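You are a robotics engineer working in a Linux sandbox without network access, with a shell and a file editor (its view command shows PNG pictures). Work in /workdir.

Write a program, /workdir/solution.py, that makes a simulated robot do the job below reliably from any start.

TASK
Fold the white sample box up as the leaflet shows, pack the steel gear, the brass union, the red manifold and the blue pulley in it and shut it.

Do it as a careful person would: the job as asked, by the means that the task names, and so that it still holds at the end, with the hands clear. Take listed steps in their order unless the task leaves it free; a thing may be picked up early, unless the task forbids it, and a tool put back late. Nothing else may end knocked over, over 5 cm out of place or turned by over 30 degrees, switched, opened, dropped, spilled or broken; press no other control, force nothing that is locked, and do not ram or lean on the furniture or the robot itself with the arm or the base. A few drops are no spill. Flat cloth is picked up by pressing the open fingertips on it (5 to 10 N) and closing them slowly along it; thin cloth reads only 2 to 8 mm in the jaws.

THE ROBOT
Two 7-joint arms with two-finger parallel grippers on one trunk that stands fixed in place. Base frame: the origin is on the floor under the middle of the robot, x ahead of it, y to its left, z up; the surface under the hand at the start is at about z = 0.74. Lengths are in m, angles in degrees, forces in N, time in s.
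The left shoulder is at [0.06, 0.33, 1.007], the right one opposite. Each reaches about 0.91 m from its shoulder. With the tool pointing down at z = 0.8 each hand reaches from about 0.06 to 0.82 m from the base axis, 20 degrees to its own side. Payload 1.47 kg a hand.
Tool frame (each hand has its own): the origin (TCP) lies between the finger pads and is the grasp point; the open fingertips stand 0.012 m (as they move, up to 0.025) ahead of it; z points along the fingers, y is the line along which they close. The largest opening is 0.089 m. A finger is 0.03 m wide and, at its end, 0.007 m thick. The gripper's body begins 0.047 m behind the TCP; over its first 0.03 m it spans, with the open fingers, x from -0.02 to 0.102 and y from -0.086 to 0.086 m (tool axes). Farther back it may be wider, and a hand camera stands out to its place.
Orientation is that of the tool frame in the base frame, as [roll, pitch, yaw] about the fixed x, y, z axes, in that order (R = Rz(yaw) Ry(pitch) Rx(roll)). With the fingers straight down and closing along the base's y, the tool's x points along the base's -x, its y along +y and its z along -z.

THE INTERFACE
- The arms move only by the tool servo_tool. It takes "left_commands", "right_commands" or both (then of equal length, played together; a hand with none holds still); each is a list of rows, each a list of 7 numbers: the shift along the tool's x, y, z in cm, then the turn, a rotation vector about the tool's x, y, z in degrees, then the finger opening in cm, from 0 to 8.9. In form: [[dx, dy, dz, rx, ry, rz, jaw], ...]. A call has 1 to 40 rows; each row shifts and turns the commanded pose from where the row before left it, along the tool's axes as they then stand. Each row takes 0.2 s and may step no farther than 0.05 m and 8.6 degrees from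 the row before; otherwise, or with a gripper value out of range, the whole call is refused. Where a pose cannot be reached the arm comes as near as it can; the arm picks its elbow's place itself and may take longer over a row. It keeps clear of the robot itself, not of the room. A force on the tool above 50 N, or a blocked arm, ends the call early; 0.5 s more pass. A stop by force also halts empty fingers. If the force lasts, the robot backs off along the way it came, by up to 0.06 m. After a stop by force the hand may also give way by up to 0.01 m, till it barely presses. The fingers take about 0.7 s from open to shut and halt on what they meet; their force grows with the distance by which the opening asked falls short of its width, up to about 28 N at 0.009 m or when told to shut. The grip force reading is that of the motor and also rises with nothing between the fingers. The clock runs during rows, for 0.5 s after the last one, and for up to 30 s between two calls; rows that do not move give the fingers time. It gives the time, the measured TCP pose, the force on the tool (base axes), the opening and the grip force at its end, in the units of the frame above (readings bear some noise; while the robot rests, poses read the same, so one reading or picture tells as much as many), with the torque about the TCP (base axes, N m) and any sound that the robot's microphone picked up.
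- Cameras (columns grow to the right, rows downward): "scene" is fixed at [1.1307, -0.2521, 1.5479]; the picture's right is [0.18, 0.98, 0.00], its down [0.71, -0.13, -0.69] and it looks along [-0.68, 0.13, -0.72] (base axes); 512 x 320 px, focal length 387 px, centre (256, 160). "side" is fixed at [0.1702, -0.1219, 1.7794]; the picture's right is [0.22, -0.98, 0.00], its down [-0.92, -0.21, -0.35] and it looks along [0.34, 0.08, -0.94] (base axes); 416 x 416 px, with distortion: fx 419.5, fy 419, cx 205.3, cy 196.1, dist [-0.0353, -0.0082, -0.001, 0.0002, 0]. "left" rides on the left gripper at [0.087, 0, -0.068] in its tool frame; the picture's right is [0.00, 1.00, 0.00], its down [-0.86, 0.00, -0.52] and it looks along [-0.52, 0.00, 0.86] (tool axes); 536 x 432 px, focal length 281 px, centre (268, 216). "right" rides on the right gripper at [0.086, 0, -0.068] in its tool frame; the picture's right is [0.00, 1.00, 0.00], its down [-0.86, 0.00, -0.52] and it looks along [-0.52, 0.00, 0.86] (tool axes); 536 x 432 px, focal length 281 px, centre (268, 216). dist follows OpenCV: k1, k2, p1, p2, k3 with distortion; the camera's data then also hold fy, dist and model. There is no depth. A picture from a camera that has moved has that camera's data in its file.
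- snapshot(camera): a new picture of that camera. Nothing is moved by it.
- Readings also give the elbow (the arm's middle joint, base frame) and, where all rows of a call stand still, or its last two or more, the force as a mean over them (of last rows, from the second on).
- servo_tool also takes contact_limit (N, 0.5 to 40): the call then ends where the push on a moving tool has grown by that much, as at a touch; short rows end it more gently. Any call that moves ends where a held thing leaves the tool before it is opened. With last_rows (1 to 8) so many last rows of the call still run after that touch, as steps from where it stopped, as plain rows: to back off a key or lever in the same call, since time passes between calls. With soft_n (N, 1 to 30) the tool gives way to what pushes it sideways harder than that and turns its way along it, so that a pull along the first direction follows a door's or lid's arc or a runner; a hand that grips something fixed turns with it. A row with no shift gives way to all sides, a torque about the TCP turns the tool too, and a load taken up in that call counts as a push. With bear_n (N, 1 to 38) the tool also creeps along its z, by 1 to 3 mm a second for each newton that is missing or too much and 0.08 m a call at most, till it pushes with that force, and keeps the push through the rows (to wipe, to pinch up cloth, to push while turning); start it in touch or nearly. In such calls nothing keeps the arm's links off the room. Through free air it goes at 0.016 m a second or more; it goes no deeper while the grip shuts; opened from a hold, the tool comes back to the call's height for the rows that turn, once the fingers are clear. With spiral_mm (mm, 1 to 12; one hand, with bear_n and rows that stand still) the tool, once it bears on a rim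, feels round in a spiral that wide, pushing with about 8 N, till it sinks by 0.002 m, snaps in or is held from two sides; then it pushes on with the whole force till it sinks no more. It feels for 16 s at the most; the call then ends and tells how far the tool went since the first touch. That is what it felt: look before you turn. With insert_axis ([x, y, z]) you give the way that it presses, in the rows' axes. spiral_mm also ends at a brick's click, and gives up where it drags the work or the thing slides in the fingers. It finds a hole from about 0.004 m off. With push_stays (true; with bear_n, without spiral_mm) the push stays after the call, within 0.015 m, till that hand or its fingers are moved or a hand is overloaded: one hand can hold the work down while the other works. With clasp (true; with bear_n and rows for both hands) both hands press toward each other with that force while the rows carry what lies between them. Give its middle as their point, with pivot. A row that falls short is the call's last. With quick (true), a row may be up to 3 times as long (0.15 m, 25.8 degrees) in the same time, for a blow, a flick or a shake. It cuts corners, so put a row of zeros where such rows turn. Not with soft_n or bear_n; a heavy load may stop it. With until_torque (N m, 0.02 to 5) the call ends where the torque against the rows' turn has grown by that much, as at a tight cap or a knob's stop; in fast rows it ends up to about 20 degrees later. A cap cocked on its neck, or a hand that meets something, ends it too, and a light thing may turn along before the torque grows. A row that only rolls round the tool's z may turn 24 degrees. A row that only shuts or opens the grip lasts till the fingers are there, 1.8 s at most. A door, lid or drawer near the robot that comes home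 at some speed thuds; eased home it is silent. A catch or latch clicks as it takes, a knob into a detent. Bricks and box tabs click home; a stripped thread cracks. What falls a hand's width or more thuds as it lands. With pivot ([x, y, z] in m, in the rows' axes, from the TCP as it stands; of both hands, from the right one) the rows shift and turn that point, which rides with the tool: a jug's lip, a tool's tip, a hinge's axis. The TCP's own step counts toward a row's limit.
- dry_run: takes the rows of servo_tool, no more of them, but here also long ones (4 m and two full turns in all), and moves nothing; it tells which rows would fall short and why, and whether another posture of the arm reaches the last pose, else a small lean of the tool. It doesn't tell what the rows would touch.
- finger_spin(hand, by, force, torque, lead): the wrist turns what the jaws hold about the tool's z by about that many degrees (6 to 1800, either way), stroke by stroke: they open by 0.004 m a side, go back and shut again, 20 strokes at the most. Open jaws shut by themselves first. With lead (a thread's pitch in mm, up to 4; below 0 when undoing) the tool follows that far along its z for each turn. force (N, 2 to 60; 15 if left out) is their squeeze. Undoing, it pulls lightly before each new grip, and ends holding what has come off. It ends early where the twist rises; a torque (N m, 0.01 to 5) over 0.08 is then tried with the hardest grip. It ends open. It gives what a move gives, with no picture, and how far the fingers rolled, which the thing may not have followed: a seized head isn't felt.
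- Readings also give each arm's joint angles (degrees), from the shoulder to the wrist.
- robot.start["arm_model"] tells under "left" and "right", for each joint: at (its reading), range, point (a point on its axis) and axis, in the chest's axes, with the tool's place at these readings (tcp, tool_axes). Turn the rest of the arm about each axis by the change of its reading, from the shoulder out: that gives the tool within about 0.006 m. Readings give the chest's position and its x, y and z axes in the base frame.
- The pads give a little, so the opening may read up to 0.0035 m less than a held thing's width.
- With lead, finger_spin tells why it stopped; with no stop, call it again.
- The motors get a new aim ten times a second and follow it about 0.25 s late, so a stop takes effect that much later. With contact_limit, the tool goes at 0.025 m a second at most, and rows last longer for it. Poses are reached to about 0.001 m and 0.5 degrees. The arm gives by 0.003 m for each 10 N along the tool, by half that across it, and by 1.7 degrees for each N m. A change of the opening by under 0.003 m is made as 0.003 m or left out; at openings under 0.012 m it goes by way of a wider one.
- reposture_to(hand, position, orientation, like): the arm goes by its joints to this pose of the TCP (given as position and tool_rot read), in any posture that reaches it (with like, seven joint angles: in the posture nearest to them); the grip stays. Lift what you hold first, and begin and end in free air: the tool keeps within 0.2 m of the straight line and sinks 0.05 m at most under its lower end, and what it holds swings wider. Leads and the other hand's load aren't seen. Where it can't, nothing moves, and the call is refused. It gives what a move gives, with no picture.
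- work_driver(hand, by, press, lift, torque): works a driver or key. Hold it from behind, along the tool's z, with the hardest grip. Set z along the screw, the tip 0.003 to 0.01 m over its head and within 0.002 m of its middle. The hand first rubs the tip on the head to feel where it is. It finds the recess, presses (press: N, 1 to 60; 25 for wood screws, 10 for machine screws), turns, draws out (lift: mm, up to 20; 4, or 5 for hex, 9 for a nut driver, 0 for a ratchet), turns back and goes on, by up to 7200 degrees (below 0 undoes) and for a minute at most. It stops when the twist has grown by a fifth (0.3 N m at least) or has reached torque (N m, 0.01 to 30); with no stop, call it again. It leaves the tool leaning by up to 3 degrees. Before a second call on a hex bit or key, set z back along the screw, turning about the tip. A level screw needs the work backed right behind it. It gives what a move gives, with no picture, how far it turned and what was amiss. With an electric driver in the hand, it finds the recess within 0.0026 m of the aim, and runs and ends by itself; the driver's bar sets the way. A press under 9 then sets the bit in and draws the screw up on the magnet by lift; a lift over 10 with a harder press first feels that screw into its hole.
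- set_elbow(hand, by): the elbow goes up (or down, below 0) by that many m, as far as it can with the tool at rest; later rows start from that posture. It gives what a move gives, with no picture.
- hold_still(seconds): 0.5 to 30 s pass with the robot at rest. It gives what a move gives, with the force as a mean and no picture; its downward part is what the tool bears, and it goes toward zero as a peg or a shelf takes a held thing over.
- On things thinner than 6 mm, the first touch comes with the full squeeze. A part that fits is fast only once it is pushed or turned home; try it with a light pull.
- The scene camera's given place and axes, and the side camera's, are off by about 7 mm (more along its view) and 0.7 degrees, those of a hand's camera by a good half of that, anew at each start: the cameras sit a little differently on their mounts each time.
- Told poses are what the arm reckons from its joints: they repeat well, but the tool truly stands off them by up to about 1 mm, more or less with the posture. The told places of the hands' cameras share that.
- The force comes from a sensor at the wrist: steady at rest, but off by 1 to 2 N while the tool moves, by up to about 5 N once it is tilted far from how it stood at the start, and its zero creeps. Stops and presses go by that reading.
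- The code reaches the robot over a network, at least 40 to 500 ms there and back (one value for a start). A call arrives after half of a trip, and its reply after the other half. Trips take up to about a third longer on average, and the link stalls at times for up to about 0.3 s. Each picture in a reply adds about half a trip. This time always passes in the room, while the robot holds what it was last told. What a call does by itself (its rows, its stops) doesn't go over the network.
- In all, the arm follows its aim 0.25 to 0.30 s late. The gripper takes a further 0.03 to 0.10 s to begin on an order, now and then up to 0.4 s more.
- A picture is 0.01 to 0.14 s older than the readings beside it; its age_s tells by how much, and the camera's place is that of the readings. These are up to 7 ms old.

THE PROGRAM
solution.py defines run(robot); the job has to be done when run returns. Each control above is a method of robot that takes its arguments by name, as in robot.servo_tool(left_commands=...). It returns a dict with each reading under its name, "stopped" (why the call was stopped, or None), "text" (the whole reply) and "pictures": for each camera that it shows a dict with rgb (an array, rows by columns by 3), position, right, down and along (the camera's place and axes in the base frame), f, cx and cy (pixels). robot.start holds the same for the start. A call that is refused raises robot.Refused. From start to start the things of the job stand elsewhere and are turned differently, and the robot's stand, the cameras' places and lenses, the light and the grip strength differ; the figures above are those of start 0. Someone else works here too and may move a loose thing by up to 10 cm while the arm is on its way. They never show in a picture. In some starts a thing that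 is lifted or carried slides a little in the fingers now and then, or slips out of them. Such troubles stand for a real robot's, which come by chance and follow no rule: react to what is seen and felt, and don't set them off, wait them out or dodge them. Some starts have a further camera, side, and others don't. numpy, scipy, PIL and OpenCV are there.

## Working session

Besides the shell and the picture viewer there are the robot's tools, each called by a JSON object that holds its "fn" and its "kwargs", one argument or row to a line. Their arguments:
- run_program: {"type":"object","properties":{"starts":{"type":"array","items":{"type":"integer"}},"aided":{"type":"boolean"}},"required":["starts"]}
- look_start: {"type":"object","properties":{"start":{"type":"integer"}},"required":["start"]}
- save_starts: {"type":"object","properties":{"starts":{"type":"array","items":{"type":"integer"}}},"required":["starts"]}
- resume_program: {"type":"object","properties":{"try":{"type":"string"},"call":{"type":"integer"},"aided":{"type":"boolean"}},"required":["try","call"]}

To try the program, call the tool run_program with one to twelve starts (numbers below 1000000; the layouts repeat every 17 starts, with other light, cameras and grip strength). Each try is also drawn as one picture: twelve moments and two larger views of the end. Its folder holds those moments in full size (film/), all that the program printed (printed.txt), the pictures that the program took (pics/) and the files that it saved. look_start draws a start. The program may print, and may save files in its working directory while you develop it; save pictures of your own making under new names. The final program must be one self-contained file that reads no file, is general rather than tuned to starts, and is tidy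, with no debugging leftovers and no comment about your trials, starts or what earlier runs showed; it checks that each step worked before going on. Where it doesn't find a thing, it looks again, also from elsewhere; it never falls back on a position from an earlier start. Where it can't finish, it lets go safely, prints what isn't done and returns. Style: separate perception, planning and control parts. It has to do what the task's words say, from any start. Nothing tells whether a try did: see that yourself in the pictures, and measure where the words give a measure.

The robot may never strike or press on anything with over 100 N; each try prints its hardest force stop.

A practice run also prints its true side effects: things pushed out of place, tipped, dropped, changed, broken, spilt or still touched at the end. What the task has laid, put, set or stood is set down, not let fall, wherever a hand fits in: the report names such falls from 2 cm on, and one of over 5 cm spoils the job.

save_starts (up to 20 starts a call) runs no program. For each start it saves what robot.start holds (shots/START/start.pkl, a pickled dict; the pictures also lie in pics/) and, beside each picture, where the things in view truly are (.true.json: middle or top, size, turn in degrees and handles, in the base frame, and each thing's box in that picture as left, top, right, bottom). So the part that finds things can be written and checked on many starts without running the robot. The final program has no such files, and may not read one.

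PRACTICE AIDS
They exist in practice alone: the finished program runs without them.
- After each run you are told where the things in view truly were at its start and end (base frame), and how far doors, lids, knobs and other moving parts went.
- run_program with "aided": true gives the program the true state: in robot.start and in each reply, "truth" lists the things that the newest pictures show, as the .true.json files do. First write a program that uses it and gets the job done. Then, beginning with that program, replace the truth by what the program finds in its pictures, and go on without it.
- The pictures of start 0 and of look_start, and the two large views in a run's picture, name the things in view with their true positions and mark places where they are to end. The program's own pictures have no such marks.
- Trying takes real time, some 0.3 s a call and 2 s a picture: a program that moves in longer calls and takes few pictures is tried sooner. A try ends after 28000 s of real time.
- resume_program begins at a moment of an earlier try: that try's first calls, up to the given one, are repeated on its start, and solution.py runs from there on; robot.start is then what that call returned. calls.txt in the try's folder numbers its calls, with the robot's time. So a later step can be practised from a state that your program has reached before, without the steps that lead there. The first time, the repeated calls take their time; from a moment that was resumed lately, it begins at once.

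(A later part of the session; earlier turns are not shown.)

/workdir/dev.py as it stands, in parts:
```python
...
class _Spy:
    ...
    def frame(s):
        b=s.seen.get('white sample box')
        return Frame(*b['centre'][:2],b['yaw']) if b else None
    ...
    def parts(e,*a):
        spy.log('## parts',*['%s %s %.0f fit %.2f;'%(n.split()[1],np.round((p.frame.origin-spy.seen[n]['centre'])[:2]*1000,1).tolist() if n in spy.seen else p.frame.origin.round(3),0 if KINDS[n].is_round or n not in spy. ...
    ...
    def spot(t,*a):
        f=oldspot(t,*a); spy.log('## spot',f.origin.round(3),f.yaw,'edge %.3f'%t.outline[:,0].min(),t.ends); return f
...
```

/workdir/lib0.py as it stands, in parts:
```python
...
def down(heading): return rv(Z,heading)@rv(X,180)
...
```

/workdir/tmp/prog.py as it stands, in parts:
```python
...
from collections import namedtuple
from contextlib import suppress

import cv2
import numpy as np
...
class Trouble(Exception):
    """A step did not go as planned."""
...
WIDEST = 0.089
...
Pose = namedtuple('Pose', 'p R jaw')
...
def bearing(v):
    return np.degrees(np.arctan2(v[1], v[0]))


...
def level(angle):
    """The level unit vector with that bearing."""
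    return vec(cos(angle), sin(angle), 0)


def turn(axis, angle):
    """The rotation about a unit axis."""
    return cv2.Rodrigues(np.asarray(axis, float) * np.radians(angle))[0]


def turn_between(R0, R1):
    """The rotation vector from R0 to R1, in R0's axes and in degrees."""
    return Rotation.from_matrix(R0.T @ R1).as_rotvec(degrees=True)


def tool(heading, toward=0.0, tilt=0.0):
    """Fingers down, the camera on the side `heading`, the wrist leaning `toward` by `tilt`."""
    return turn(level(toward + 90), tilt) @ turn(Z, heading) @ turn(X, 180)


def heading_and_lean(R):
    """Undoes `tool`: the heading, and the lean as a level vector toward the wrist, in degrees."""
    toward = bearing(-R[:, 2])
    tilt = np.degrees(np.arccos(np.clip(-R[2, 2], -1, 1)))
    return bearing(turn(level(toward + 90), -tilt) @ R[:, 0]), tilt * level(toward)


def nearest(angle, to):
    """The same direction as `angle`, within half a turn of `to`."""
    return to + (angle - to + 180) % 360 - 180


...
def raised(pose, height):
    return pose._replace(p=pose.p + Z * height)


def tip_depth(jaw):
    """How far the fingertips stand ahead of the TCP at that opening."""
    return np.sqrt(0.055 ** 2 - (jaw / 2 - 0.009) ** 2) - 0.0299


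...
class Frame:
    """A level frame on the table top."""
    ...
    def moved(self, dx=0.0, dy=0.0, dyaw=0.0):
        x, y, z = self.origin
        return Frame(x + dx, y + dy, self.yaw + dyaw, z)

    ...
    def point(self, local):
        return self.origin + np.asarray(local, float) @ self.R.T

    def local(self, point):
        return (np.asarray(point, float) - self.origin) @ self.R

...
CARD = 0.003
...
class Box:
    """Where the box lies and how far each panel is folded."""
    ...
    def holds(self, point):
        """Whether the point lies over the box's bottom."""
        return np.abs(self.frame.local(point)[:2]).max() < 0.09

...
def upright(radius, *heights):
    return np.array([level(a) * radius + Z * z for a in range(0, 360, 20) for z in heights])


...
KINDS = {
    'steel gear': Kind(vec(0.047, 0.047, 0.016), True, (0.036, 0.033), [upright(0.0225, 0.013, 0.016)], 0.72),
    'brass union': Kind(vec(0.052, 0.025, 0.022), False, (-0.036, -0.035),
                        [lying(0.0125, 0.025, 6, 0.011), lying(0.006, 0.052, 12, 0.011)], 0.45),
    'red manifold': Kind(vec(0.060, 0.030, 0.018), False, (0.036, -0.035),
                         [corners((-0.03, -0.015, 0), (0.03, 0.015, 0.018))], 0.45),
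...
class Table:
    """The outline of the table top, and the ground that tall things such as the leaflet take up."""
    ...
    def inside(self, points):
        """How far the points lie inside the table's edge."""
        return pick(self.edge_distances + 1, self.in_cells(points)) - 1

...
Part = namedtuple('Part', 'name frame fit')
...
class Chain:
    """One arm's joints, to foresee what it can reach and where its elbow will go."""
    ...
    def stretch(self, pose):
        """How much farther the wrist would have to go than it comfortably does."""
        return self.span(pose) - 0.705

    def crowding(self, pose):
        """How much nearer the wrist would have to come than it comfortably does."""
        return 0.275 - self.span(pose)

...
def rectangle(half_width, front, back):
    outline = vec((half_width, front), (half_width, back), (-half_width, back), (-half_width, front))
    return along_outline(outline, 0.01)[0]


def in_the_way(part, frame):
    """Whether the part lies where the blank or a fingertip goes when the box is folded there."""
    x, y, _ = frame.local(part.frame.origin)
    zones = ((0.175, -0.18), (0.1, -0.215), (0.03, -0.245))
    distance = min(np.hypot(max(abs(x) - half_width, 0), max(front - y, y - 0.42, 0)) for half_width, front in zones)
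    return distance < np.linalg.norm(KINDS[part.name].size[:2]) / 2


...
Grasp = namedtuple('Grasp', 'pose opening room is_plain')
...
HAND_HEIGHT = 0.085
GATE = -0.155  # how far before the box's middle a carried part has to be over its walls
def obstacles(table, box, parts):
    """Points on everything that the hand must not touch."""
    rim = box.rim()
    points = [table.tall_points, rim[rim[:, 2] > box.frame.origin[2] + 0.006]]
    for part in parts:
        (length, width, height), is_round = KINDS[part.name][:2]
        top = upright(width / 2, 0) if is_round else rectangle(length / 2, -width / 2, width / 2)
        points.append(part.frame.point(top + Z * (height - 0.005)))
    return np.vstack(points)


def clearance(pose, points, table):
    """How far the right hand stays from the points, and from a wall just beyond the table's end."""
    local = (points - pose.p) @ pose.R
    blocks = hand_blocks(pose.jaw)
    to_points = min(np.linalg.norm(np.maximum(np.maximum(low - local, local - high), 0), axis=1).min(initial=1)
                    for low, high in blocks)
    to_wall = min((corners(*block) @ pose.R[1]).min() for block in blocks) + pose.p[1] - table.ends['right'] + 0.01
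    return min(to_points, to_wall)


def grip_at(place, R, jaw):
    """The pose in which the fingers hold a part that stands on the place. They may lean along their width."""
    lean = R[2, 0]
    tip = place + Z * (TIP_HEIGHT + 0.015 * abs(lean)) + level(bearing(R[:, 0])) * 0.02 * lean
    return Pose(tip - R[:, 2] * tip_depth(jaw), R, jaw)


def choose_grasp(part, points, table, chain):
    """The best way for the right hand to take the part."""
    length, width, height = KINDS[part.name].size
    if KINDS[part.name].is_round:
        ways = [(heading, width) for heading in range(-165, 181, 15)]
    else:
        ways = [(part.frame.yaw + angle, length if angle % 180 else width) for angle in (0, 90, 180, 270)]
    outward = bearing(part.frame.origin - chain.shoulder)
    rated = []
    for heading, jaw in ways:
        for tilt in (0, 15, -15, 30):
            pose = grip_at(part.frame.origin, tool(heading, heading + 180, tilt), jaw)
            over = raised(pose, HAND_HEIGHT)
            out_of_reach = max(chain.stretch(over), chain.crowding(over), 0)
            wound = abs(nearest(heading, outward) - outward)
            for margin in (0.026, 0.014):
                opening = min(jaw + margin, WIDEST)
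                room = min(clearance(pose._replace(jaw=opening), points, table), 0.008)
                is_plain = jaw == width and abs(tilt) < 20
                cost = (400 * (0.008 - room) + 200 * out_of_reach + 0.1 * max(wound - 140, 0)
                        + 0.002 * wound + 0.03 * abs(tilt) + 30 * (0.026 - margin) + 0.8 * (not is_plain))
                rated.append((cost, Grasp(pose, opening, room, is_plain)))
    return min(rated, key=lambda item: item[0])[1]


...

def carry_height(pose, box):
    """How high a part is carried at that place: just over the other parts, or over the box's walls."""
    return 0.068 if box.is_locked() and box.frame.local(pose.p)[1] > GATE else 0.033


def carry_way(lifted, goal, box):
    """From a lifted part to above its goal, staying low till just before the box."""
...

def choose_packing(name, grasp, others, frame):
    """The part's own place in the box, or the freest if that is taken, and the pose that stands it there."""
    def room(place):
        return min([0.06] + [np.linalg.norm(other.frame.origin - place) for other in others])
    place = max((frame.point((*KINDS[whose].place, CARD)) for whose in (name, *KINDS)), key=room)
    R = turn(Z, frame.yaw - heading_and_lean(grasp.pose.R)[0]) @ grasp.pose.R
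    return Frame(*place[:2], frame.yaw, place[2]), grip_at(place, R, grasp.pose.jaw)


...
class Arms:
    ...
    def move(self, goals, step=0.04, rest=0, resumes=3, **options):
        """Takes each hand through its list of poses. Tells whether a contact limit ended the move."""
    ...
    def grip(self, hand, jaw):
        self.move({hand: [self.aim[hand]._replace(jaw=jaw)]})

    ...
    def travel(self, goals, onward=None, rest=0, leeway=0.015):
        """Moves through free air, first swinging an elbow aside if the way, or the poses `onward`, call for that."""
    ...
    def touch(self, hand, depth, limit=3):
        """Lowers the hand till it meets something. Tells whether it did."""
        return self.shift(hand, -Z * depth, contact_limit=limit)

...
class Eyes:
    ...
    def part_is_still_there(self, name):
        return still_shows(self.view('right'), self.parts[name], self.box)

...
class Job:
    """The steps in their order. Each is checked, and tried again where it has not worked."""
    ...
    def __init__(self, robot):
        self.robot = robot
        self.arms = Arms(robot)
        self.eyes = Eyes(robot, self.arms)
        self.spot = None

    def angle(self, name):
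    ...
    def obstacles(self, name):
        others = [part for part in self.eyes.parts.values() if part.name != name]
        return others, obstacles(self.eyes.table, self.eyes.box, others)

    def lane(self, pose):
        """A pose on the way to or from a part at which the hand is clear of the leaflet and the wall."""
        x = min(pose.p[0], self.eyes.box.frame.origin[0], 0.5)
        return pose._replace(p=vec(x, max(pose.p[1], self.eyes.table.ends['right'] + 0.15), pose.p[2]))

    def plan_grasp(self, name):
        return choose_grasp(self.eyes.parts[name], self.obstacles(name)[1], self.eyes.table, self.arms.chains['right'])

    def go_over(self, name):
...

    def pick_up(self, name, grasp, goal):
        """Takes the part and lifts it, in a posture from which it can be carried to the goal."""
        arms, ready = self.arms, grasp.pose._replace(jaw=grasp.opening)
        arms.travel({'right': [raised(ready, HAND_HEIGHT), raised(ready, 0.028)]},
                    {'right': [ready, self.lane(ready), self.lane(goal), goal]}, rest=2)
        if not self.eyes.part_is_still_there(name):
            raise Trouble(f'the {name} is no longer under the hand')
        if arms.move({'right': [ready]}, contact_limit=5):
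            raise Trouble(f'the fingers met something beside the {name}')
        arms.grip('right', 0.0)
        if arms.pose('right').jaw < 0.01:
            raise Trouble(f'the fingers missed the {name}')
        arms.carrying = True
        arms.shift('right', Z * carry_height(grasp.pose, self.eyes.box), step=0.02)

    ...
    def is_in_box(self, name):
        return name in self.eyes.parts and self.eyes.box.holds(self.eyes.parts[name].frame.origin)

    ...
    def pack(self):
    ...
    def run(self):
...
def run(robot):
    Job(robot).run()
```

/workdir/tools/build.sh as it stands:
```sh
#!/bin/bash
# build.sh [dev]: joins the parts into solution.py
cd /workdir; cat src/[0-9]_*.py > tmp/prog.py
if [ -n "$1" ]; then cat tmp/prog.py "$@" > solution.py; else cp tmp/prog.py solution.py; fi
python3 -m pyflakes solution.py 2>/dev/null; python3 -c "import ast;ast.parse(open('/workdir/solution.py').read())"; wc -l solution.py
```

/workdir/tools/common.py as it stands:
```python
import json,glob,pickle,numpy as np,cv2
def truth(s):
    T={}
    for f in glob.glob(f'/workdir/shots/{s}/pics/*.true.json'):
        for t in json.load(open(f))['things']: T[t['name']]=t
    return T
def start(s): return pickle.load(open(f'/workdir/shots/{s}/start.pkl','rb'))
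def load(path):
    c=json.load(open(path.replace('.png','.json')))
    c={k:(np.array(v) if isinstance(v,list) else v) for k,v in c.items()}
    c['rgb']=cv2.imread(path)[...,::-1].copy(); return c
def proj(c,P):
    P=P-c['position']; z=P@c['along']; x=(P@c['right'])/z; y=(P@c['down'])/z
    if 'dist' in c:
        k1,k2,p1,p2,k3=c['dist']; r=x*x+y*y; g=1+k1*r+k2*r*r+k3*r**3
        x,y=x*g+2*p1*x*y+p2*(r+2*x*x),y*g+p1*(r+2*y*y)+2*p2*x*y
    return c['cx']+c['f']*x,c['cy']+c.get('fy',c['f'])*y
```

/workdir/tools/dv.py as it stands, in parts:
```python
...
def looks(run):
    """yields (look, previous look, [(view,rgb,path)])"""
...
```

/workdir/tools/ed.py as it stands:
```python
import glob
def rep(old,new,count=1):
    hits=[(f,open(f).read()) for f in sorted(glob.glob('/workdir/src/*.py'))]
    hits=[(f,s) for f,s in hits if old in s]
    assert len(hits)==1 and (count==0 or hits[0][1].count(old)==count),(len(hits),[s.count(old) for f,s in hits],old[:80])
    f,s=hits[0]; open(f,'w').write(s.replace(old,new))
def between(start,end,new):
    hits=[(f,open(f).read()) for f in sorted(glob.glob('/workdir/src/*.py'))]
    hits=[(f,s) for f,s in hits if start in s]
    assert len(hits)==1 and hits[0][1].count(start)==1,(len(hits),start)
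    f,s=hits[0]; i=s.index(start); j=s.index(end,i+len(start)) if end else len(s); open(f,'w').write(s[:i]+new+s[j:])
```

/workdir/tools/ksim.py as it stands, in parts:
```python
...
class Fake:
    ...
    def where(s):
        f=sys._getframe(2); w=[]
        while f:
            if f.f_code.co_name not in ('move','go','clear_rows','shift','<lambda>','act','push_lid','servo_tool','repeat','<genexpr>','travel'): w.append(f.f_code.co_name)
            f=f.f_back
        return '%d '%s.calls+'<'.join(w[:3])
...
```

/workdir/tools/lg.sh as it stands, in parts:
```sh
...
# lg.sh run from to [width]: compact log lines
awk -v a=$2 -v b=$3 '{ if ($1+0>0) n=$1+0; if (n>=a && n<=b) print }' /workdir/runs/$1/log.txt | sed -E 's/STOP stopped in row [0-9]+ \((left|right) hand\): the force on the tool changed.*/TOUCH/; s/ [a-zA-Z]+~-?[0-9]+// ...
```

```bash
cd /workdir; sed -n 650,712p runs/049_start39/log.txt | sed -E 's/ [a-zA-Z]+[~=]-?[0-9]+//g' | grep -v "agreement\|swing_el\|snap\|## look" | cut -c1-170 | tail -32; cat > tmp/a5.py <<'EOF'
from dv import *
d=pickle.load(open('/workdir/runs/049_start39/dev.pkl','rb'))
for L in d['looks']:
    if 395<L['n']<440:
        F=Frame(*L['frame']); t=L['truth']['red manifold']; print(L['n'],F.local(t['centre']),t['yaw'],t.get('size'))
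for n,w,s,k in d['q']:
    if n in (410,413,415): R=Rotation.from_euler('xyz',s['right'][1],degrees=True).as_matrix(); print(n,heading_and_lean(R),F.local(s['right'][0]))
k=0; ims=[]
for L,_,vs in looks('049_start39'):
    if 402<L['n']<422:
        for v,rgb,p in vs: print(p); ims.append(cv2.imread(p))
cv2.imwrite('/workdir/tmp/m.png',np.vstack([np.hstack(ims[:3]),np.hstack(ims[3:6])]) if len(ims)>=6 else np.hstack(ims))
EOF
tools/py tmp/a5.py
```

```text
549 1258 travel<pick_up  |r [32.9 -114.0 43.1] F[-0.0 -0.6 -0.8] w86 o57 s58 | 475 42 1.0 
   bare 0.00 coloured 0.49 red manifold
551 1260 pick_up<carry  |r [33.2 -113.6 15.1] F[0.3 -0.6 -0.6] w86 o61 s58 | 475 42 1.0 
552 1262 grip<pick_up  |r [33.2 -113.0 7.8] F[0.2 -0.8 -0.8] w60 o61 s58 | 475 43 1.0 
553 1264 pick_up<carry  |r [33.1 -112.9 76.2] F[0.4 -0.6 -1.8] w60 o50 s59 | 475 43 1.0 
554 1269 travel<lower_at  |r [145.8 -240.0 75.4] F[-0.0 -0.5 -1.3] w60 o16 s79 | 475 43 1.0 
555 1273 touch<lower_at  |r [145.7 -239.5 7.9] F[0.5 -0.2 -0.3] w60 o21 s77 | 475 43 1.0 STOP stopped in row 2 (right hand): the force on the tool changed by as much as w
556 1274 grip<release  |r [145.9 -240.8 10.1] F[0.2 -0.7 -0.7] w70 o20 s77 | 475 43 1.0 
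557 1276 set_down<carry  |r [144.7 -241.1 95.5] F[-0.2 -0.6 -0.8] w70 o17 s79 | 475 43 1.0 
## packing the parts: the red manifold does not get into the box
558 1277 withdraw<withdraw  |r [146.1 -240.5 130.4] F[0.4 -0.9 -0.5] w70 o15 s81 | 475 43 1.0 
559 1285 travel<views_from  |l [0.7 323.4 217.5] F[0.3 -0.4 -0.1] w0 o0 s54 |r [-0.8 -142.3 217.3] F[0.4 -0.5 -0.5] w0 o37 s57 | 475 43 1.0 
562 1288 travel<views_from  |r [0.1 -41.5 217.2] F[0.3 -0.8 -0.6] w0 o79 s45 | 475 43 1.0 
## parts gear [0.6, 2.1] 0 fit 0.95; union [-1.3, 1.1] 2 fit 0.69; pulley [0.4, 1.1] 0 fit 0.94; manifold [0.0, 1.0] 0 fit 0.89;
565 1298 travel<views_from  |r [-4.2 -250.0 297.9] F[0.1 -0.8 -0.7] w0 o11 s70 | 475 43 1.0 
## parts gear [0.6, 2.1] 0 fit 0.95; union [-1.3, 1.1] 2 fit 0.69; pulley [0.4, 0.8] 0 fit 0.92; manifold [0.4, 0.8] 1 fit 0.94;
567 1301 travel<views_from  |r [-4.2 -250.0 297.9] F[0.1 -0.9 -0.6] w0 o11 s70 | 475 43 1.0 
## parts gear [0.6, 2.1] 0 fit 0.95; union [-1.3, 1.1] 2 fit 0.69; pulley [0.4, 0.8] 0 fit 0.92; manifold [0.3, 0.7] 0 fit 0.93;
569 1307 travel<go_over  |r [146.3 -244.7 91.8] F[-0.1 -0.6 -0.6] w56 o21 s82 | 475 43 1.0 
## parts gear [0.6, 2.1] 0 fit 0.95; union [-5.9, 7.1] -10 fit 0.58; pulley [0.4, 0.8] 0 fit 0.92; manifold [1.0, 0.6] -0 fit 0.92;
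571 1309 travel<pick_up  |r [146.7 -246.1 35.3] F[0.4 -0.7 -0.3] w56 o23 s80 | 475 43 1.0 
   bare 0.04 coloured 0.94 red manifold
573 1312 pick_up<carry  |r [147.2 -246.2 7.5] F[0.3 -0.3 -0.5] w56 o24 s80 | 475 43 1.0 
574 1314 grip<pick_up  |r [146.9 -246.0 4.0] F[0.2 -0.6 -0.6] w30 o24 s80 | 475 43 1.0 
575 1315 pick_up<carry  |r [146.6 -246.3 36.9] F[0.7 -0.6 -1.1] w30 o23 s80 | 475 43 1.0 
576 1322 travel<lower_at  |r [35.8 -32.8 75.5] F[0.4 -0.7 -1.5] w30 o98 s77 | 475 43 1.0 
577 1326 touch<lower_at  |r [36.0 -33.1 7.1] F[0.3 -0.6 0.2] w30 o111 s76 | 475 43 1.0 STOP stopped in row 2 (right hand): the force on the tool changed by as much as was
578 1327 grip<release  |r [36.0 -33.2 7.8] F[0.2 -0.6 -0.5] w40 o111 s76 | 475 43 1.0 
579 1328 set_down<carry  |r [35.3 -32.7 92.0] F[-0.0 -0.6 -0.5] w40 o97 s78 | 475 43 1.0 
580 1332 travel<go_over  |r [-75.8 -287.6 95.0] F[0.2 -0.6 -0.6] w71 o8 s31 | 475 43 1.0 
## parts gear [0.6, 2.1] 0 fit 0.95; union [-5.9, 7.1] -10 fit 0.58; pulley [0.0, 0.4] 0 fit 0.97; manifold [0.6, 0.4] 0 fit 0.92;
   MOVED blue pulley [0.404, -0.247, 0.749] [0.396, -0.297, 0.749] 106.0 107.0
400 [ 0.04 -0.12  0.01] -178.0 [0.06, 0.03, 0.018]
420 [ 0.04 -0.12  0.01] -178.0 [0.06, 0.03, 0.018]
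437 [ 0.04 -0.12  0.01] -178.0 [0.06, 0.03, 0.018]
410 (np.float64(91.27384701202533), array([  0.14, -14.9 ,   0.  ])) [ 0.04 -0.12  0.11]
413 (np.float64(91.44520659737324), array([  0. , -15.6,   0. ])) [ 0.04 -0.12  0.06]
415 (np.float64(91.34556217215936), array([ -0.03, -15.51,   0.  ])) [ 0.04 -0.12  0.06]
/workdir/runs/049_start39/pics/453_right.png
/workdir/runs/049_start39/pics/457_right.png
/workdir/runs/049_start39/pics/459_right.png
/workdir/runs/049_start39/pics/462_right.png
/workdir/runs/049_start39/pics/467_left.png
/workdir/runs/049_start39/pics/468_right.png
```

View /workdir/tmp/m.png

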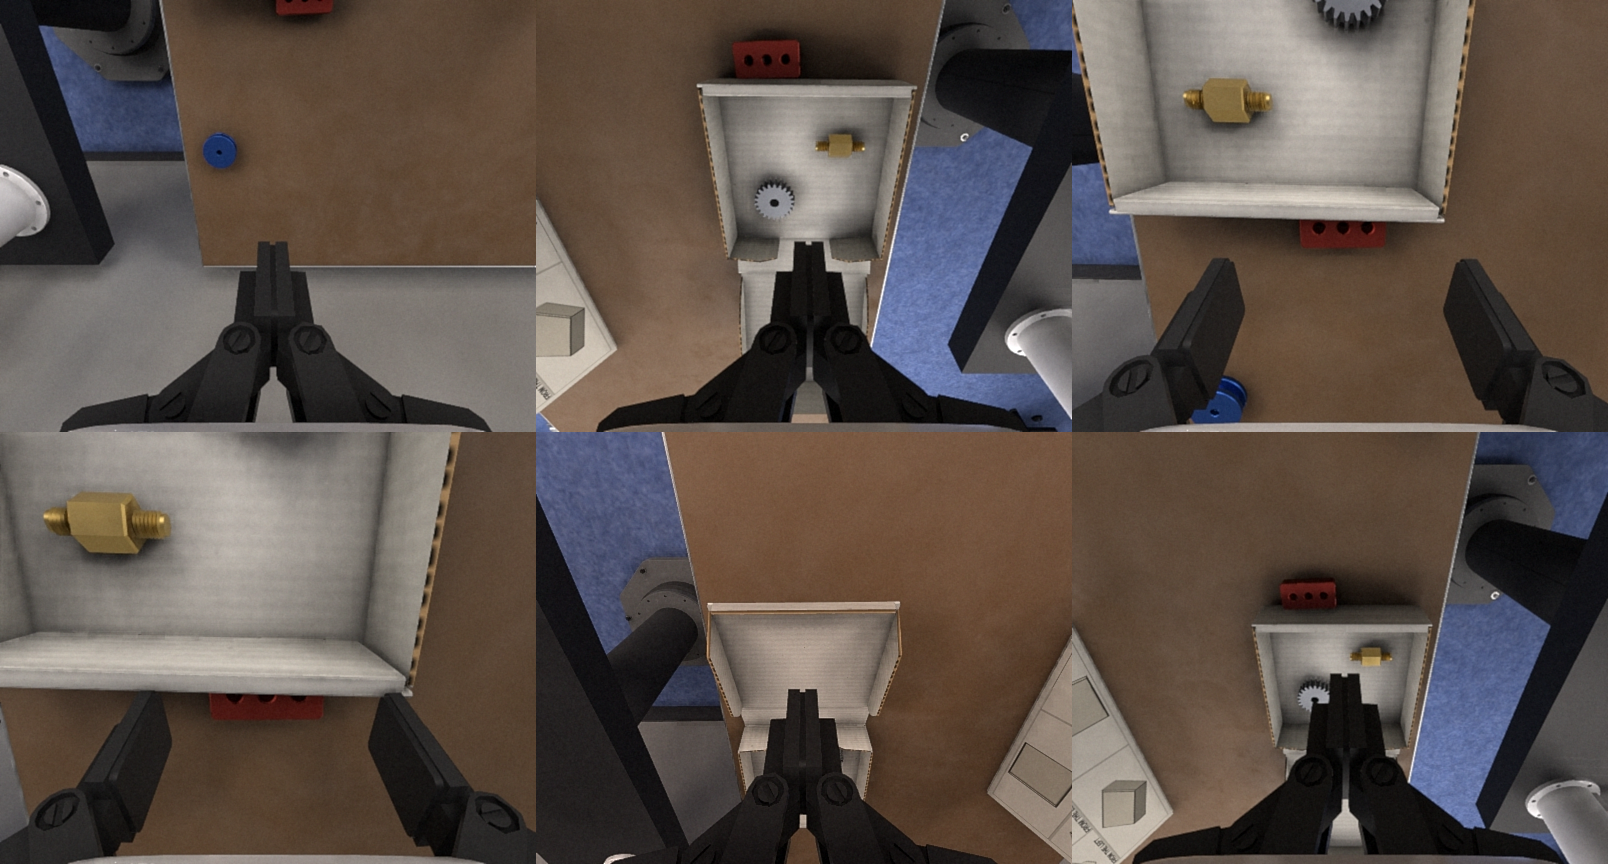

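```bash
cd /workdir; cat > tmp/e13.py <<'EOF'
from ed import *
rep('''    """Points on everything that the hand must not touch."""
    rim = box.rim()
    points = [table.tall_points, rim[rim[:, 2] > box.frame.origin[2] + 0.006]]
''','''    """Points on everything that the hand must not touch, and under the box's edges, as it comes straight down."""
    rim = box.frame.local(box.rim())
    rim = rim[rim[:, 2] > 0.006]
    points = [table.tall_points] + [box.frame.point(rim * (1, 1, share)) for share in (0.25, 0.5, 0.75, 1)]
''')
between('def choose_grasp(','def carry_height','''def moved_with(grasp, part, place, angle=0.0):
    """The pose in which the hand stands the grasped part on the place, turned by the angle."""
    swing = turn(Z, angle)
    return Pose(place + swing @ (grasp.pose.p - part.frame.origin), swing @ grasp.pose.R, grasp.pose.jaw)


def choose_grasp(part, points, table, chain, blocked):
    """The best way for the right hand to take the part, unlike the poses at which it has been `blocked`."""
    length, width, _ = KINDS[part.name].size
    if KINDS[part.name].is_round:
        ways = [(heading, width) for heading in range(-165, 181, 15)]
    else:
        ways = [(part.frame.yaw + angle, length if angle % 180 else width) for angle in (0, 90, 180, 270)]
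    outward = bearing(part.frame.origin - chain.shoulder)
    points = points[np.linalg.norm((points - part.frame.origin)[:, :2], axis=1) < 0.25]

    def rate(heading, jaw, tilt, aside, margin):
        pose = grip_at(part.frame.origin + aside * level(heading), tool(heading, heading + 180, tilt), jaw)
        over, opening = raised(pose, HAND_HEIGHT), min(jaw + margin, WIDEST)
        room = min(clearance(pose._replace(jaw=opening), points, table), 0.008)
        is_plain = jaw == width and abs(tilt) < 20
        out_of_reach = max(chain.stretch(over), chain.crowding(over), 0)
        wound = abs(nearest(heading, outward) - outward)
        failures = sum(np.linalg.norm(pose.p - other.p) < 0.006 and np.linalg.norm(turn_between(pose.R, other.R)) < 20
                       for other in blocked)
        cost = (400 * (0.008 - room) + 200 * out_of_reach + 0.1 * max(wound - 140, 0) + 0.002 * wound + 2 * failures
                + 0.03 * abs(tilt) + 100 * abs(aside) + 30 * (0.026 - margin) + 0.8 * (not is_plain))
        return cost, Grasp(pose, opening, room, is_plain)

    rated = (rate(*way, *style) for way in ways
             for style in product((0, 15, -15, 30), (0, 0.007, -0.007), (0.026, 0.014)))
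    return min(rated, key=lambda item: item[0])[1]


def choose_parking(part, grasp, others, points, table, chain, spot):
    """A free place within easy reach and out of the way of the folding, and the pose that stands the part there."""
    def cost(frame):
        parked, place = part._replace(frame=frame), frame.origin
        pose = moved_with(grasp, part, place)._replace(jaw=grasp.opening)
        apart = min((np.linalg.norm(other.frame.origin - place) for other in others), default=1)
        reach = np.linalg.norm(place[:2] - chain.shoulder[:2])
        return (100 * max(0.01 - clearance(pose, points, table), 0) + 100 * max(chain.stretch(pose), 0)
                + 20 * max(0.1 - apart, 0) + 10 * max(0.07 - table.inside(place), 0)
                + 10 * max(0.12 - table.room(place), 0) + 10 * max(0.34 - reach, reach - 0.62, 0)
                + 10 * max(table.ends['right'] + 0.1 - place[1], 0)
                + 10 * in_the_way(parked, spot.moved(dy=-0.025)) + np.linalg.norm(place - part.frame.origin))
    frames = [Frame(x, y, part.frame.yaw) for x in np.arange(0.3, 0.75, 0.025) for y in np.arange(-0.55, -0.15, 0.025)]
    best = min((frame for frame in frames if table.inside(frame.origin) > 0.04), key=cost)
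    return best, moved_with(grasp, part, best.origin)


''')
between('def choose_packing(',None,'''def choose_packing(part, grasp, others, frame):
    """The part's own place in the box, or the freest if that is taken, and the pose that stands it there."""
    def room(place):
        return min([0.06] + [np.linalg.norm(other.frame.origin - place) for other in others])
    place = max((frame.point((*KINDS[whose].place, CARD)) for whose in (part.name, *KINDS)), key=room)
    angle = frame.yaw - heading_and_lean(grasp.pose.R)[0]
    return Frame(*place[:2], frame.yaw, place[2]), moved_with(grasp, part, place, angle)
''')
rep('choose_packing(name, grasp,','choose_packing(part, grasp,')
rep('from contextlib import suppress\n','from contextlib import suppress\nfrom itertools import product\n')
rep('''        return choose_grasp(self.eyes.parts[name], self.obstacles(name)[1], self.eyes.table, self.arms.chains['right'])
''','''        return choose_grasp(self.eyes.parts[name], self.obstacles(name)[1], self.eyes.table, self.arms.chains['right'],
                            self.blocked)
''')
rep('''        self.spot = None
''','''        self.spot, self.blocked = None, []
''')
rep('''            raise Trouble(f'the fingers met something beside the {name}')
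''','''            self.blocked.append(grasp.pose)
            raise Trouble(f'the fingers met something beside the {name}')
''')
EOF
cp tmp/prog.py tmp/prog_old.py; tools/py tmp/e13.py; tools/build.sh dev.py
cat > tmp/a6.py <<'EOF'
import pickle,time,numpy as np,sys
sys.path.insert(0,'/workdir/tmp'); import prog as N, prog_old as O
T=pickle.load(open('/workdir/tmp/tables.pkl','rb')); st=pickle.load(open('/workdir/shots/8/start.pkl','rb'))
def mk(M,L):
    t=M.Table.__new__(M.Table); t.__dict__.update(L['table']); c=M.Chain('right',st['arm_model']['right'],np.array(st['chest position'])); return t,c
ang=dict(N.LOCKED,**{'back wall':20,'flap':60,'far wing':95,'near wing':95,'far back ear':83,'near back ear':83})
def plan(M,L,name,fr,parts,box):
    t,c=mk(M,L); p=M.Part(name,M.Frame(*fr),.9); o=[M.Part(n,M.Frame(*v),.9) for n,v in parts.items() if n!=name]
    pts=M.obstacles(t,M.Box(M.Frame(*box),ang),o); t0=time.time(); g=M.choose_grasp(p,pts,t,c,*([[]] if M is N else [])); h,l=M.heading_and_lean(g.pose.R)
    tip=g.pose.p+g.pose.R[:,2]*M.tip_depth(g.pose.jaw)-p.frame.origin
    return 'h %4.0f lean %3.0f jaw %.0f/%.0f tip %s room %.1f plain %d'%(h,-l@M.level(h),g.pose.jaw*1e3,g.opening*1e3,np.round(tip[:2]*1e3),g.room*1e3,g.is_plain),time.time()-t0
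L=T[5]; box=(0.474,0.04,0)
for name,loc in (('red manifold',(.04,-.117,2)),('red manifold',(.04,-.113,0)),('red manifold',(.04,-.13,90)),('red manifold',(.04,-.128,45)),('brass union',(-.036,-.111,0)),('steel gear',(.036,-.122,0)),('blue pulley',(-.036,-.122,0)),('blue pulley',(-.036,-.06,0)),('red manifold',(.036,-.07,0)),('brass union',(-.036,-.07,10))):
    fr=(box[0]+loc[0],box[1]+loc[1],loc[2]); print(name,loc); 
    for M in (O,N): print('    ',*plan(M,L,name,fr,{},box))
k=0;tt=[]
for lay,L in T.items():
    for n,v in L['parts'].items():
        (a,_),(b,t)=(plan(M,L,n,v,L['parts'],(0.47,0.1,0)) for M in (O,N)); tt.append(t)
        if a!=b: print(lay,n,a,'->',b)
print(max(tt),np.mean(tt))
EOF
tools/py tmp/a6.py
```

```text
2079 solution.py
red manifold (0.04, -0.117, 2)
     h   92 lean  15 jaw 60/74 tip [-0.  5.] room 4.7 plain 0 0.026813507080078125
     h   92 lean   0 jaw 60/86 tip [ 0. -7.] room 8.0 plain 0 0.06909990310668945
red manifold (0.04, -0.113, 0)
     h    0 lean   0 jaw 30/56 tip [0. 0.] room 0.0 plain 1 0.026088714599609375
     h   90 lean   0 jaw 60/86 tip [ 0. -7.] room 7.5 plain 0 0.07007622718811035
red manifold (0.04, -0.13, 90)
     h   90 lean   0 jaw 30/56 tip [0. 0.] room 8.0 plain 1 0.02651190757751465
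     h   90 lean   0 jaw 30/56 tip [0. 0.] room 8.0 plain 1 0.06451058387756348
red manifold (0.04, -0.128, 45)
     h   45 lean   0 jaw 30/56 tip [0. 0.] room 0.0 plain 1 0.02555060386657715
     h   45 lean   0 jaw 30/56 tip [0. 0.] room 0.0 plain 1 0.06290078163146973
brass union (-0.036, -0.111, 0)
     h    0 lean   0 jaw 25/51 tip [0. 0.] room 0.0 plain 1 0.022790193557739258
     h   90 lean   0 jaw 52/78 tip [ 0. -7.] room 5.5 plain 0 0.06552267074584961
steel gear (0.036, -0.122, 0)
     h   90 lean   0 jaw 47/73 tip [0. 0.] room 8.0 plain 1 0.14268827438354492
     h   90 lean   0 jaw 47/73 tip [0. 0.] room 8.0 plain 1 0.36314845085144043
blue pulley (-0.036, -0.122, 0)
     h   90 lean   0 jaw 45/71 tip [0. 0.] room 8.0 plain 1 0.1426985263824463
     h   90 lean   0 jaw 45/71 tip [0. 0.] room 8.0 plain 1 0.3772611618041992
blue pulley (-0.036, -0.06, 0)
     h   45 lean   0 jaw 45/71 tip [0. 0.] room 0.0 plain 1 0.14485907554626465
     h   45 lean   0 jaw 45/71 tip [0. 0.] room 0.0 plain 1 0.4606945514678955
red manifold (0.036, -0.07, 0)
     h    0 lean   0 jaw 30/56 tip [0. 0.] room 0.0 plain 1 0.025896787643432617
     h    0 lean   0 jaw 30/56 tip [0. 0.] room 0.0 plain 1 0.08034586906433105
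brass union (-0.036, -0.07, 10)
     h   10 lean   0 jaw 25/51 tip [0. 0.] room 0.0 plain 1 0.02469038963317871
     h   10 lean   0 jaw 25/51 tip [0. 0.] room 0.0 plain 1 0.07461929321289062
0.32225775718688965 0.1023008613025441
```

```bash
cd /workdir; cat > tmp/e14.py <<'EOF'
from ed import *
between('''    def pick_up(self, name, grasp, goal):''','''        arms.grip('right', 0.0)''','''    def reach_down(self, grasp, height):
        """Feels its way down with open fingers, to that height over the grasp."""
        if self.arms.move({'right': [raised(grasp.pose, height)._replace(jaw=grasp.opening)]}, rest=1, contact_limit=5):
            self.blocked.append(grasp.pose)
            raise Trouble('the fingers met something beside it')

    def pick_up(self, name, grasp, goal):
        """Takes the part and lifts it, in a posture from which it can be carried to the goal."""
        arms, ready = self.arms, grasp.pose._replace(jaw=grasp.opening)
        arms.travel({'right': [raised(ready, HAND_HEIGHT)]},
                    {'right': [ready, self.lane(ready), self.lane(goal), goal]}, rest=1)
        self.reach_down(grasp, 0.028)
        if not self.eyes.part_is_still_there(name):
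            raise Trouble('it is no longer under the hand')
        self.reach_down(grasp, 0.0)
''')
rep("raise Trouble(f'the fingers missed the {name}')","raise Trouble('the fingers missed it')")
rep('''    to_points = min(np.linalg.norm(np.maximum(np.maximum(low - local, local - high), 0), axis=1).min(initial=1)
                    for low, high in blocks)
''','''    gaps = np.array([np.maximum(low - local, local - high) for low, high in blocks])
    to_points = (np.linalg.norm(np.maximum(gaps, 0), axis=2) + np.minimum(gaps.max(axis=2), 0)).min(initial=1)
''')
EOF
tools/py tmp/e14.py; tools/build.sh dev.py; tools/py tmp/a6.py; awk 'length>120' tmp/prog.py; grep -B12 -A8 "ear catches" runs/049_start47/log.txt | sed -E 's/ [a-zA-Z]+~-?[0-9]+//g' | grep -v "snap\|agreement\|swing_el" | cut -c1-220
```

```text
2084 solution.py
red manifold (0.04, -0.117, 2)
     h   92 lean  15 jaw 60/74 tip [-0.  5.] room 4.7 plain 0 0.022902965545654297
     h   92 lean   0 jaw 60/86 tip [ 0. -7.] room 8.0 plain 0 0.12312817573547363
red manifold (0.04, -0.113, 0)
     h    0 lean   0 jaw 30/56 tip [0. 0.] room 0.0 plain 1 0.023450136184692383
     h   90 lean   0 jaw 60/86 tip [ 0. -7.] room 7.5 plain 0 0.12718677520751953
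red manifold (0.04, -0.13, 90)
     h   90 lean   0 jaw 30/56 tip [0. 0.] room 8.0 plain 1 0.02378678321838379
     h   90 lean   0 jaw 30/56 tip [0. 0.] room 8.0 plain 1 0.12477564811706543
red manifold (0.04, -0.128, 45)
     h   45 lean   0 jaw 30/56 tip [0. 0.] room 0.0 plain 1 0.025291919708251953
     h   45 lean   0 jaw 30/44 tip [0. 0.] room -2.6 plain 1 0.12583518028259277
brass union (-0.036, -0.111, 0)
     h    0 lean   0 jaw 25/51 tip [0. 0.] room 0.0 plain 1 0.025023698806762695
     h   90 lean   0 jaw 52/78 tip [ 0. -7.] room 5.5 plain 0 0.13250946998596191
steel gear (0.036, -0.122, 0)
     h   90 lean   0 jaw 47/73 tip [0. 0.] room 8.0 plain 1 0.14630484580993652
     h   90 lean   0 jaw 47/73 tip [0. 0.] room 8.0 plain 1 0.7737481594085693
blue pulley (-0.036, -0.122, 0)
     h   90 lean   0 jaw 45/71 tip [0. 0.] room 8.0 plain 1 0.14504384994506836
     h   90 lean   0 jaw 45/71 tip [0. 0.] room 8.0 plain 1 0.7214155197143555
blue pulley (-0.036, -0.06, 0)
     h   45 lean   0 jaw 45/71 tip [0. 0.] room 0.0 plain 1 0.14035964012145996
     h   75 lean -15 jaw 45/59 tip [-1. -5.] room -0.8 plain 1 0.9769041538238525
red manifold (0.036, -0.07, 0)
     h    0 lean   0 jaw 30/56 tip [0. 0.] room 0.0 plain 1 0.02483224868774414
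     h   90 lean   0 jaw 60/86 tip [0. 0.] room -0.9 plain 0 0.15728211402893066
brass union (-0.036, -0.07, 10)
     h   10 lean   0 jaw 25/51 tip [0. 0.] room 0.0 plain 1 0.024950265884399414
     h  100 lean   0 jaw 52/78 tip [-1.  7.] room -2.3 plain 0 0.15855145454406738
0.5067653656005859 0.119770909056944
142 270 travel<ease_side  |r [60.2 -55.2 95.9] F[-0.7 0.1 -0.1] w0 o137 s53 | 470 60 0.0 NS=94 NBE=-38 fS=95 fBE=-40 fFE=-40 
143 274 ease_side<sweep_ears  |r [57.5 -58.3 96.5] F[-0.8 -0.1 -0.1] w0 o137 s53 | 472 61 1.0 NS=94 NBE=-38 fS=82 fBE=-37 fFE=-36 
144 276 travel<sweep_ears  |r [143.3 -101.5 95.2] F[-0.9 -0.2 -0.1] w0 o132 s62 | 472 61 1.0 NS=94 NBE=-38 NFE=-38 fS=82 fBE=-37 fFE=-36 
145 277 sweep_ears<repeat  |r [143.1 -102.3 15.4] F[-0.7 -0.1 0.1] w0 o145 s63 | 472 61 1.0 NS=94 NBE=-38 fS=82 fBE=-37 fFE=-36 
146 281 sweep_ears<repeat  |r [75.9 -138.3 15.8] F[-0.4 -1.0 -0.3] w0 o123 s63 | 472 61 1.0 NS=94 NBE=-38 NFE=-38 fS=90 fBE=-37 fFE=39 
147 285 sweep_ears<repeat  |r [63.4 -56.6 16.1] F[-1.1 -0.3 -0.1] w0 o159 s55 | 472 61 1.0 NS=94 NBE=-38 NFE=-38 fS=87 fBE=-37 fFE=162 
148 288 sweep_ears<repeat  |r [53.8 -119.0 16.2] F[-0.9 0.2 0.2] w0 o129 s60 | 472 61 1.0 NS=94 NBE=-38 NFE=-38 fS=87 fBE=-37 fFE=86 
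149 289 sweep_ears<repeat  |r [53.6 -120.0 96.1] F[-1.0 0.3 -0.1] w0 o107 s59 | 472 61 1.0 NS=94 NBE=-38 NFE=-38 fS=87 fBE=-37 fFE=85 
150 291 travel<sweep_ears  |r [-149.8 -97.1 96.3] F[-0.9 -0.3 0.0] w0 o50 s37 | 472 61 1.0 NS=94 NBE=-38 NFE=-38 fS=87 fBE=-37 fFE=85 
151 292 sweep_ears<repeat  |r [-149.7 -96.3 16.7] F[-0.9 -0.2 0.4] w0 o98 s36 | 472 61 1.0 NS=94 NBE=-38 NFE=-38 fS=87 fBE=-37 fFE=85 
152 297 sweep_ears<repeat  |r [-85.0 -136.7 16.8] F[-1.2 -0.5 0.4] w0 o90 s41 | 472 61 1.0 NS=94 NBE=-38 NFE=30 fS=87 fBE=-37 fFE=85 STOP stopped in row 7 (right hand): the force on the tool changed by as much as was ask
153 298 sweep_ears<repeat  |r [-151.0 -96.7 15.5] F[-0.7 -0.4 0.2] w0 o98 s36 | 472 61 1.0 NS=94 NBE=-38 NFE=4 fS=87 fBE=-37 fFE=85 
## turning the front ears in: an ear catches on the wall
154 300 withdraw<withdraw  |r [-151.0 -96.2 129.8] F[-0.8 -0.3 -0.1] w0 o36 s37 | 472 61 1.0 NS=94 NBE=-38 NFE=4 fS=87 fBE=-37 fFE=85 
155 301 let_go<withdraw  |l [-0.5 40.1 16.1] F[0.2 0.7 0.4] w49 o0 s45 | 472 61 1.0 NS=94 NBE=-38 NFE=4 fS=87 fBE=-37 fFE=85 STOP stopped in row 3 (left hand): the held thing left the tool; the commanded pose is now the 
156 303 let_go<withdraw  |l [-1.1 40.2 129.1] F[0.2 0.3 0.6] w49 o0 s48 | 472 61 1.0 NS=94 NBE=-38 NFE=4 fS=87 fBE=-37 fFE=85 
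157 307 travel<views_from  |l [4.7 321.3 218.5] F[-0.1 0.2 0.5] w0 o0 s55 |r [-4.7 -144.5 217.1] F[-1.1 -0.1 0.0] w0 o47 s54 | 472 61 1.0 NS=94 NFE=4 fS=87 fFE=85 
## look 472 60 0.6 err -0.0 -1.3 -0.4 fS 87/87 fBE -36/~-37 fFE 84/85 NS 94/94 NBE -36/~-38 NFE 4/4
```

```bash
cd /workdir; cat > tmp/e15.py <<'EOF'
from ed import *
between('def obstacles(table, box, parts):','def clearance(','''def footprint(part):
    (length, width, _), is_round = KINDS[part.name][:2]
    return part.frame.point(upright(width / 2, 0) if is_round else rectangle(length / 2, -width / 2, width / 2))


def is_clear_of_walls(part, box):
    """Whether the flap and the wings can come down beside a part that lies in the box."""
    x, y, _ = box.frame.local(footprint(part)).T
    return abs(x).max() < 0.076 and y.min() > -0.079


def obstacles(table, box, parts):
    """Points on everything that the hand must not touch, and under the box's edges, as it comes straight down."""
    rim = box.frame.local(box.rim())
    rim = rim[rim[:, 2] > 0.006]
    return np.vstack([table.tall_points] + [box.frame.point(rim * (1, 1, share)) for share in (0.25, 0.5, 0.75, 1)]
                     + [footprint(part) + Z * (KINDS[part.name].size[2] - 0.005) for part in parts])


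''')
between('def carry_way(','def choose_packing','''def carry_way(lifted, goal, box):
    """From a lifted part to above its goal: low till just before the box, then over the middle of its front wall."""
    over = raised(goal, carry_height(goal, box))
    if over.p[2] < lifted.p[2] + 0.02:
        return [raised(over, max(lifted.p[2] - over.p[2], 0))]
    gate, inside = (over._replace(p=box.frame.point((0, y, box.frame.local(over.p)[2]))) for y in (GATE, -0.055))
    return [raised(gate, lifted.p[2] - gate.p[2]), gate, inside, over]


''')
between('''    def pack_part(self, name):''','''    def pack(self):''','''    def may_stay(self, name):
        """Whether a part that has slipped lies in the box, out of the lid's way, where fingers hardly get at it."""
        return (self.is_in_box(name) and is_clear_of_walls(self.eyes.parts[name], self.eyes.box)
                and self.plan_grasp(name).room < 0.002)

    def pack_part(self, name):
        for _ in range(2 * self.TRIES):
            if self.carry(name, to_box=True) or self.may_stay(name):
                return
        raise Trouble(f'the {name} does not get into the box')

''')
EOF
tools/py tmp/e15.py
cat > dev_fault.py <<'EOF'


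def _dev(job):
    b=job.robot.seen.get('white sample box'); x,y=b['centre'][:2] if b else (0,0)
    at=lambda a,c:abs(x-a)+abs(y-c)<0.004
    arms=job.arms
    def drops(where):
        old_carry,old_set=Job.carry,Job.set_down; cur=[]
        def carry(self,name,to_box): cur[:]=[name,to_box]; return old_carry(self,name,to_box)
        def set_down(self,pose,back):
            if not cur[1] or cur[0] not in where or not self.eyes.box.holds(pose.p): return old_set(self,pose,back)
            yy=where.pop(cur[0]); print('INJECT',cur[0],yy)
            way=carry_way(arms.aim['right'],pose._replace(jaw=0.0),self.eyes.box); F=self.eyes.box.frame
            way=way[:2]+[way[1]._replace(p=F.point((0,yy,F.local(way[1].p)[2])))]
            arms.travel({'right':[self.lane(arms.aim['right']),self.lane(way[0])]+way})
            arms.grip('right',arms.pose('right').jaw+0.01)
            raise Trouble('injected slip')
        Job.carry,Job.set_down=carry,set_down
    G,U,M,P=KINDS
    if at(.447,0): drops({G:-0.066,U:-0.075,M:-0.072,P:-0.066})
    if at(.628,-.023): drops({G:-0.078,U:-0.085,M:-0.083,P:-0.08})
    if at(.469,.109): drops({G:-0.1,U:-0.1,M:-0.1,P:-0.1})
    if at(.518,.129): drops({G:-0.092,U:-0.092,M:-0.092,P:-0.092})
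    if at(.559,.054): drops({G:-0.115,U:-0.112,M:-0.115,P:-0.055})
    if at(.48,-.027): drops({G:-0.085,U:-0.06,M:-0.06,P:-0.088})
    job.run()
EOF
tools/build.sh dev.py dev_fault.py; awk 'length>120' tmp/prog.py; tools/py tmp/a6.py | tail -3;  export OMP_NUM_THREADS=1 OPENBLAS_NUM_THREADS=1; time tools/py tools/ksim.py prog '[8,13]' '[0,1]' | cut -c1-190
```

```text
2121 solution.py
     h   10 lean   0 jaw 25/51 tip [0. 0.] room 0.0 plain 1 0.024155378341674805
     h  100 lean   0 jaw 52/78 tip [-1.  7.] room -2.3 plain 0 0.16014456748962402
0.5104739665985107 0.12345131705789004
 8/0 o   -8 205 go_over<go_over<carry                  s  3 l4 176 overfold<crease<crease        miss  0 low 1.10 swings  32 18s 
 8/1 o    0 252 go_over<go_over<carry                  s  5 l4 182 overfold<crease<crease        miss  0 low 1.10 swings  36 19s 
13/0 o    3 109 hover<folder_over<lock_front           s  7 l4 162 overfold<crease<crease        miss  0 low 1.08 swings  27 20s 
13/1 o    9 86 part_hands<sweep_ears<fold_ears         s  6 l4 165 overfold<crease<crease        miss  0 low 1.08 swings  29 20s 
real	0m39.576s
user	1m16.675s
sys	0m0.500s
```

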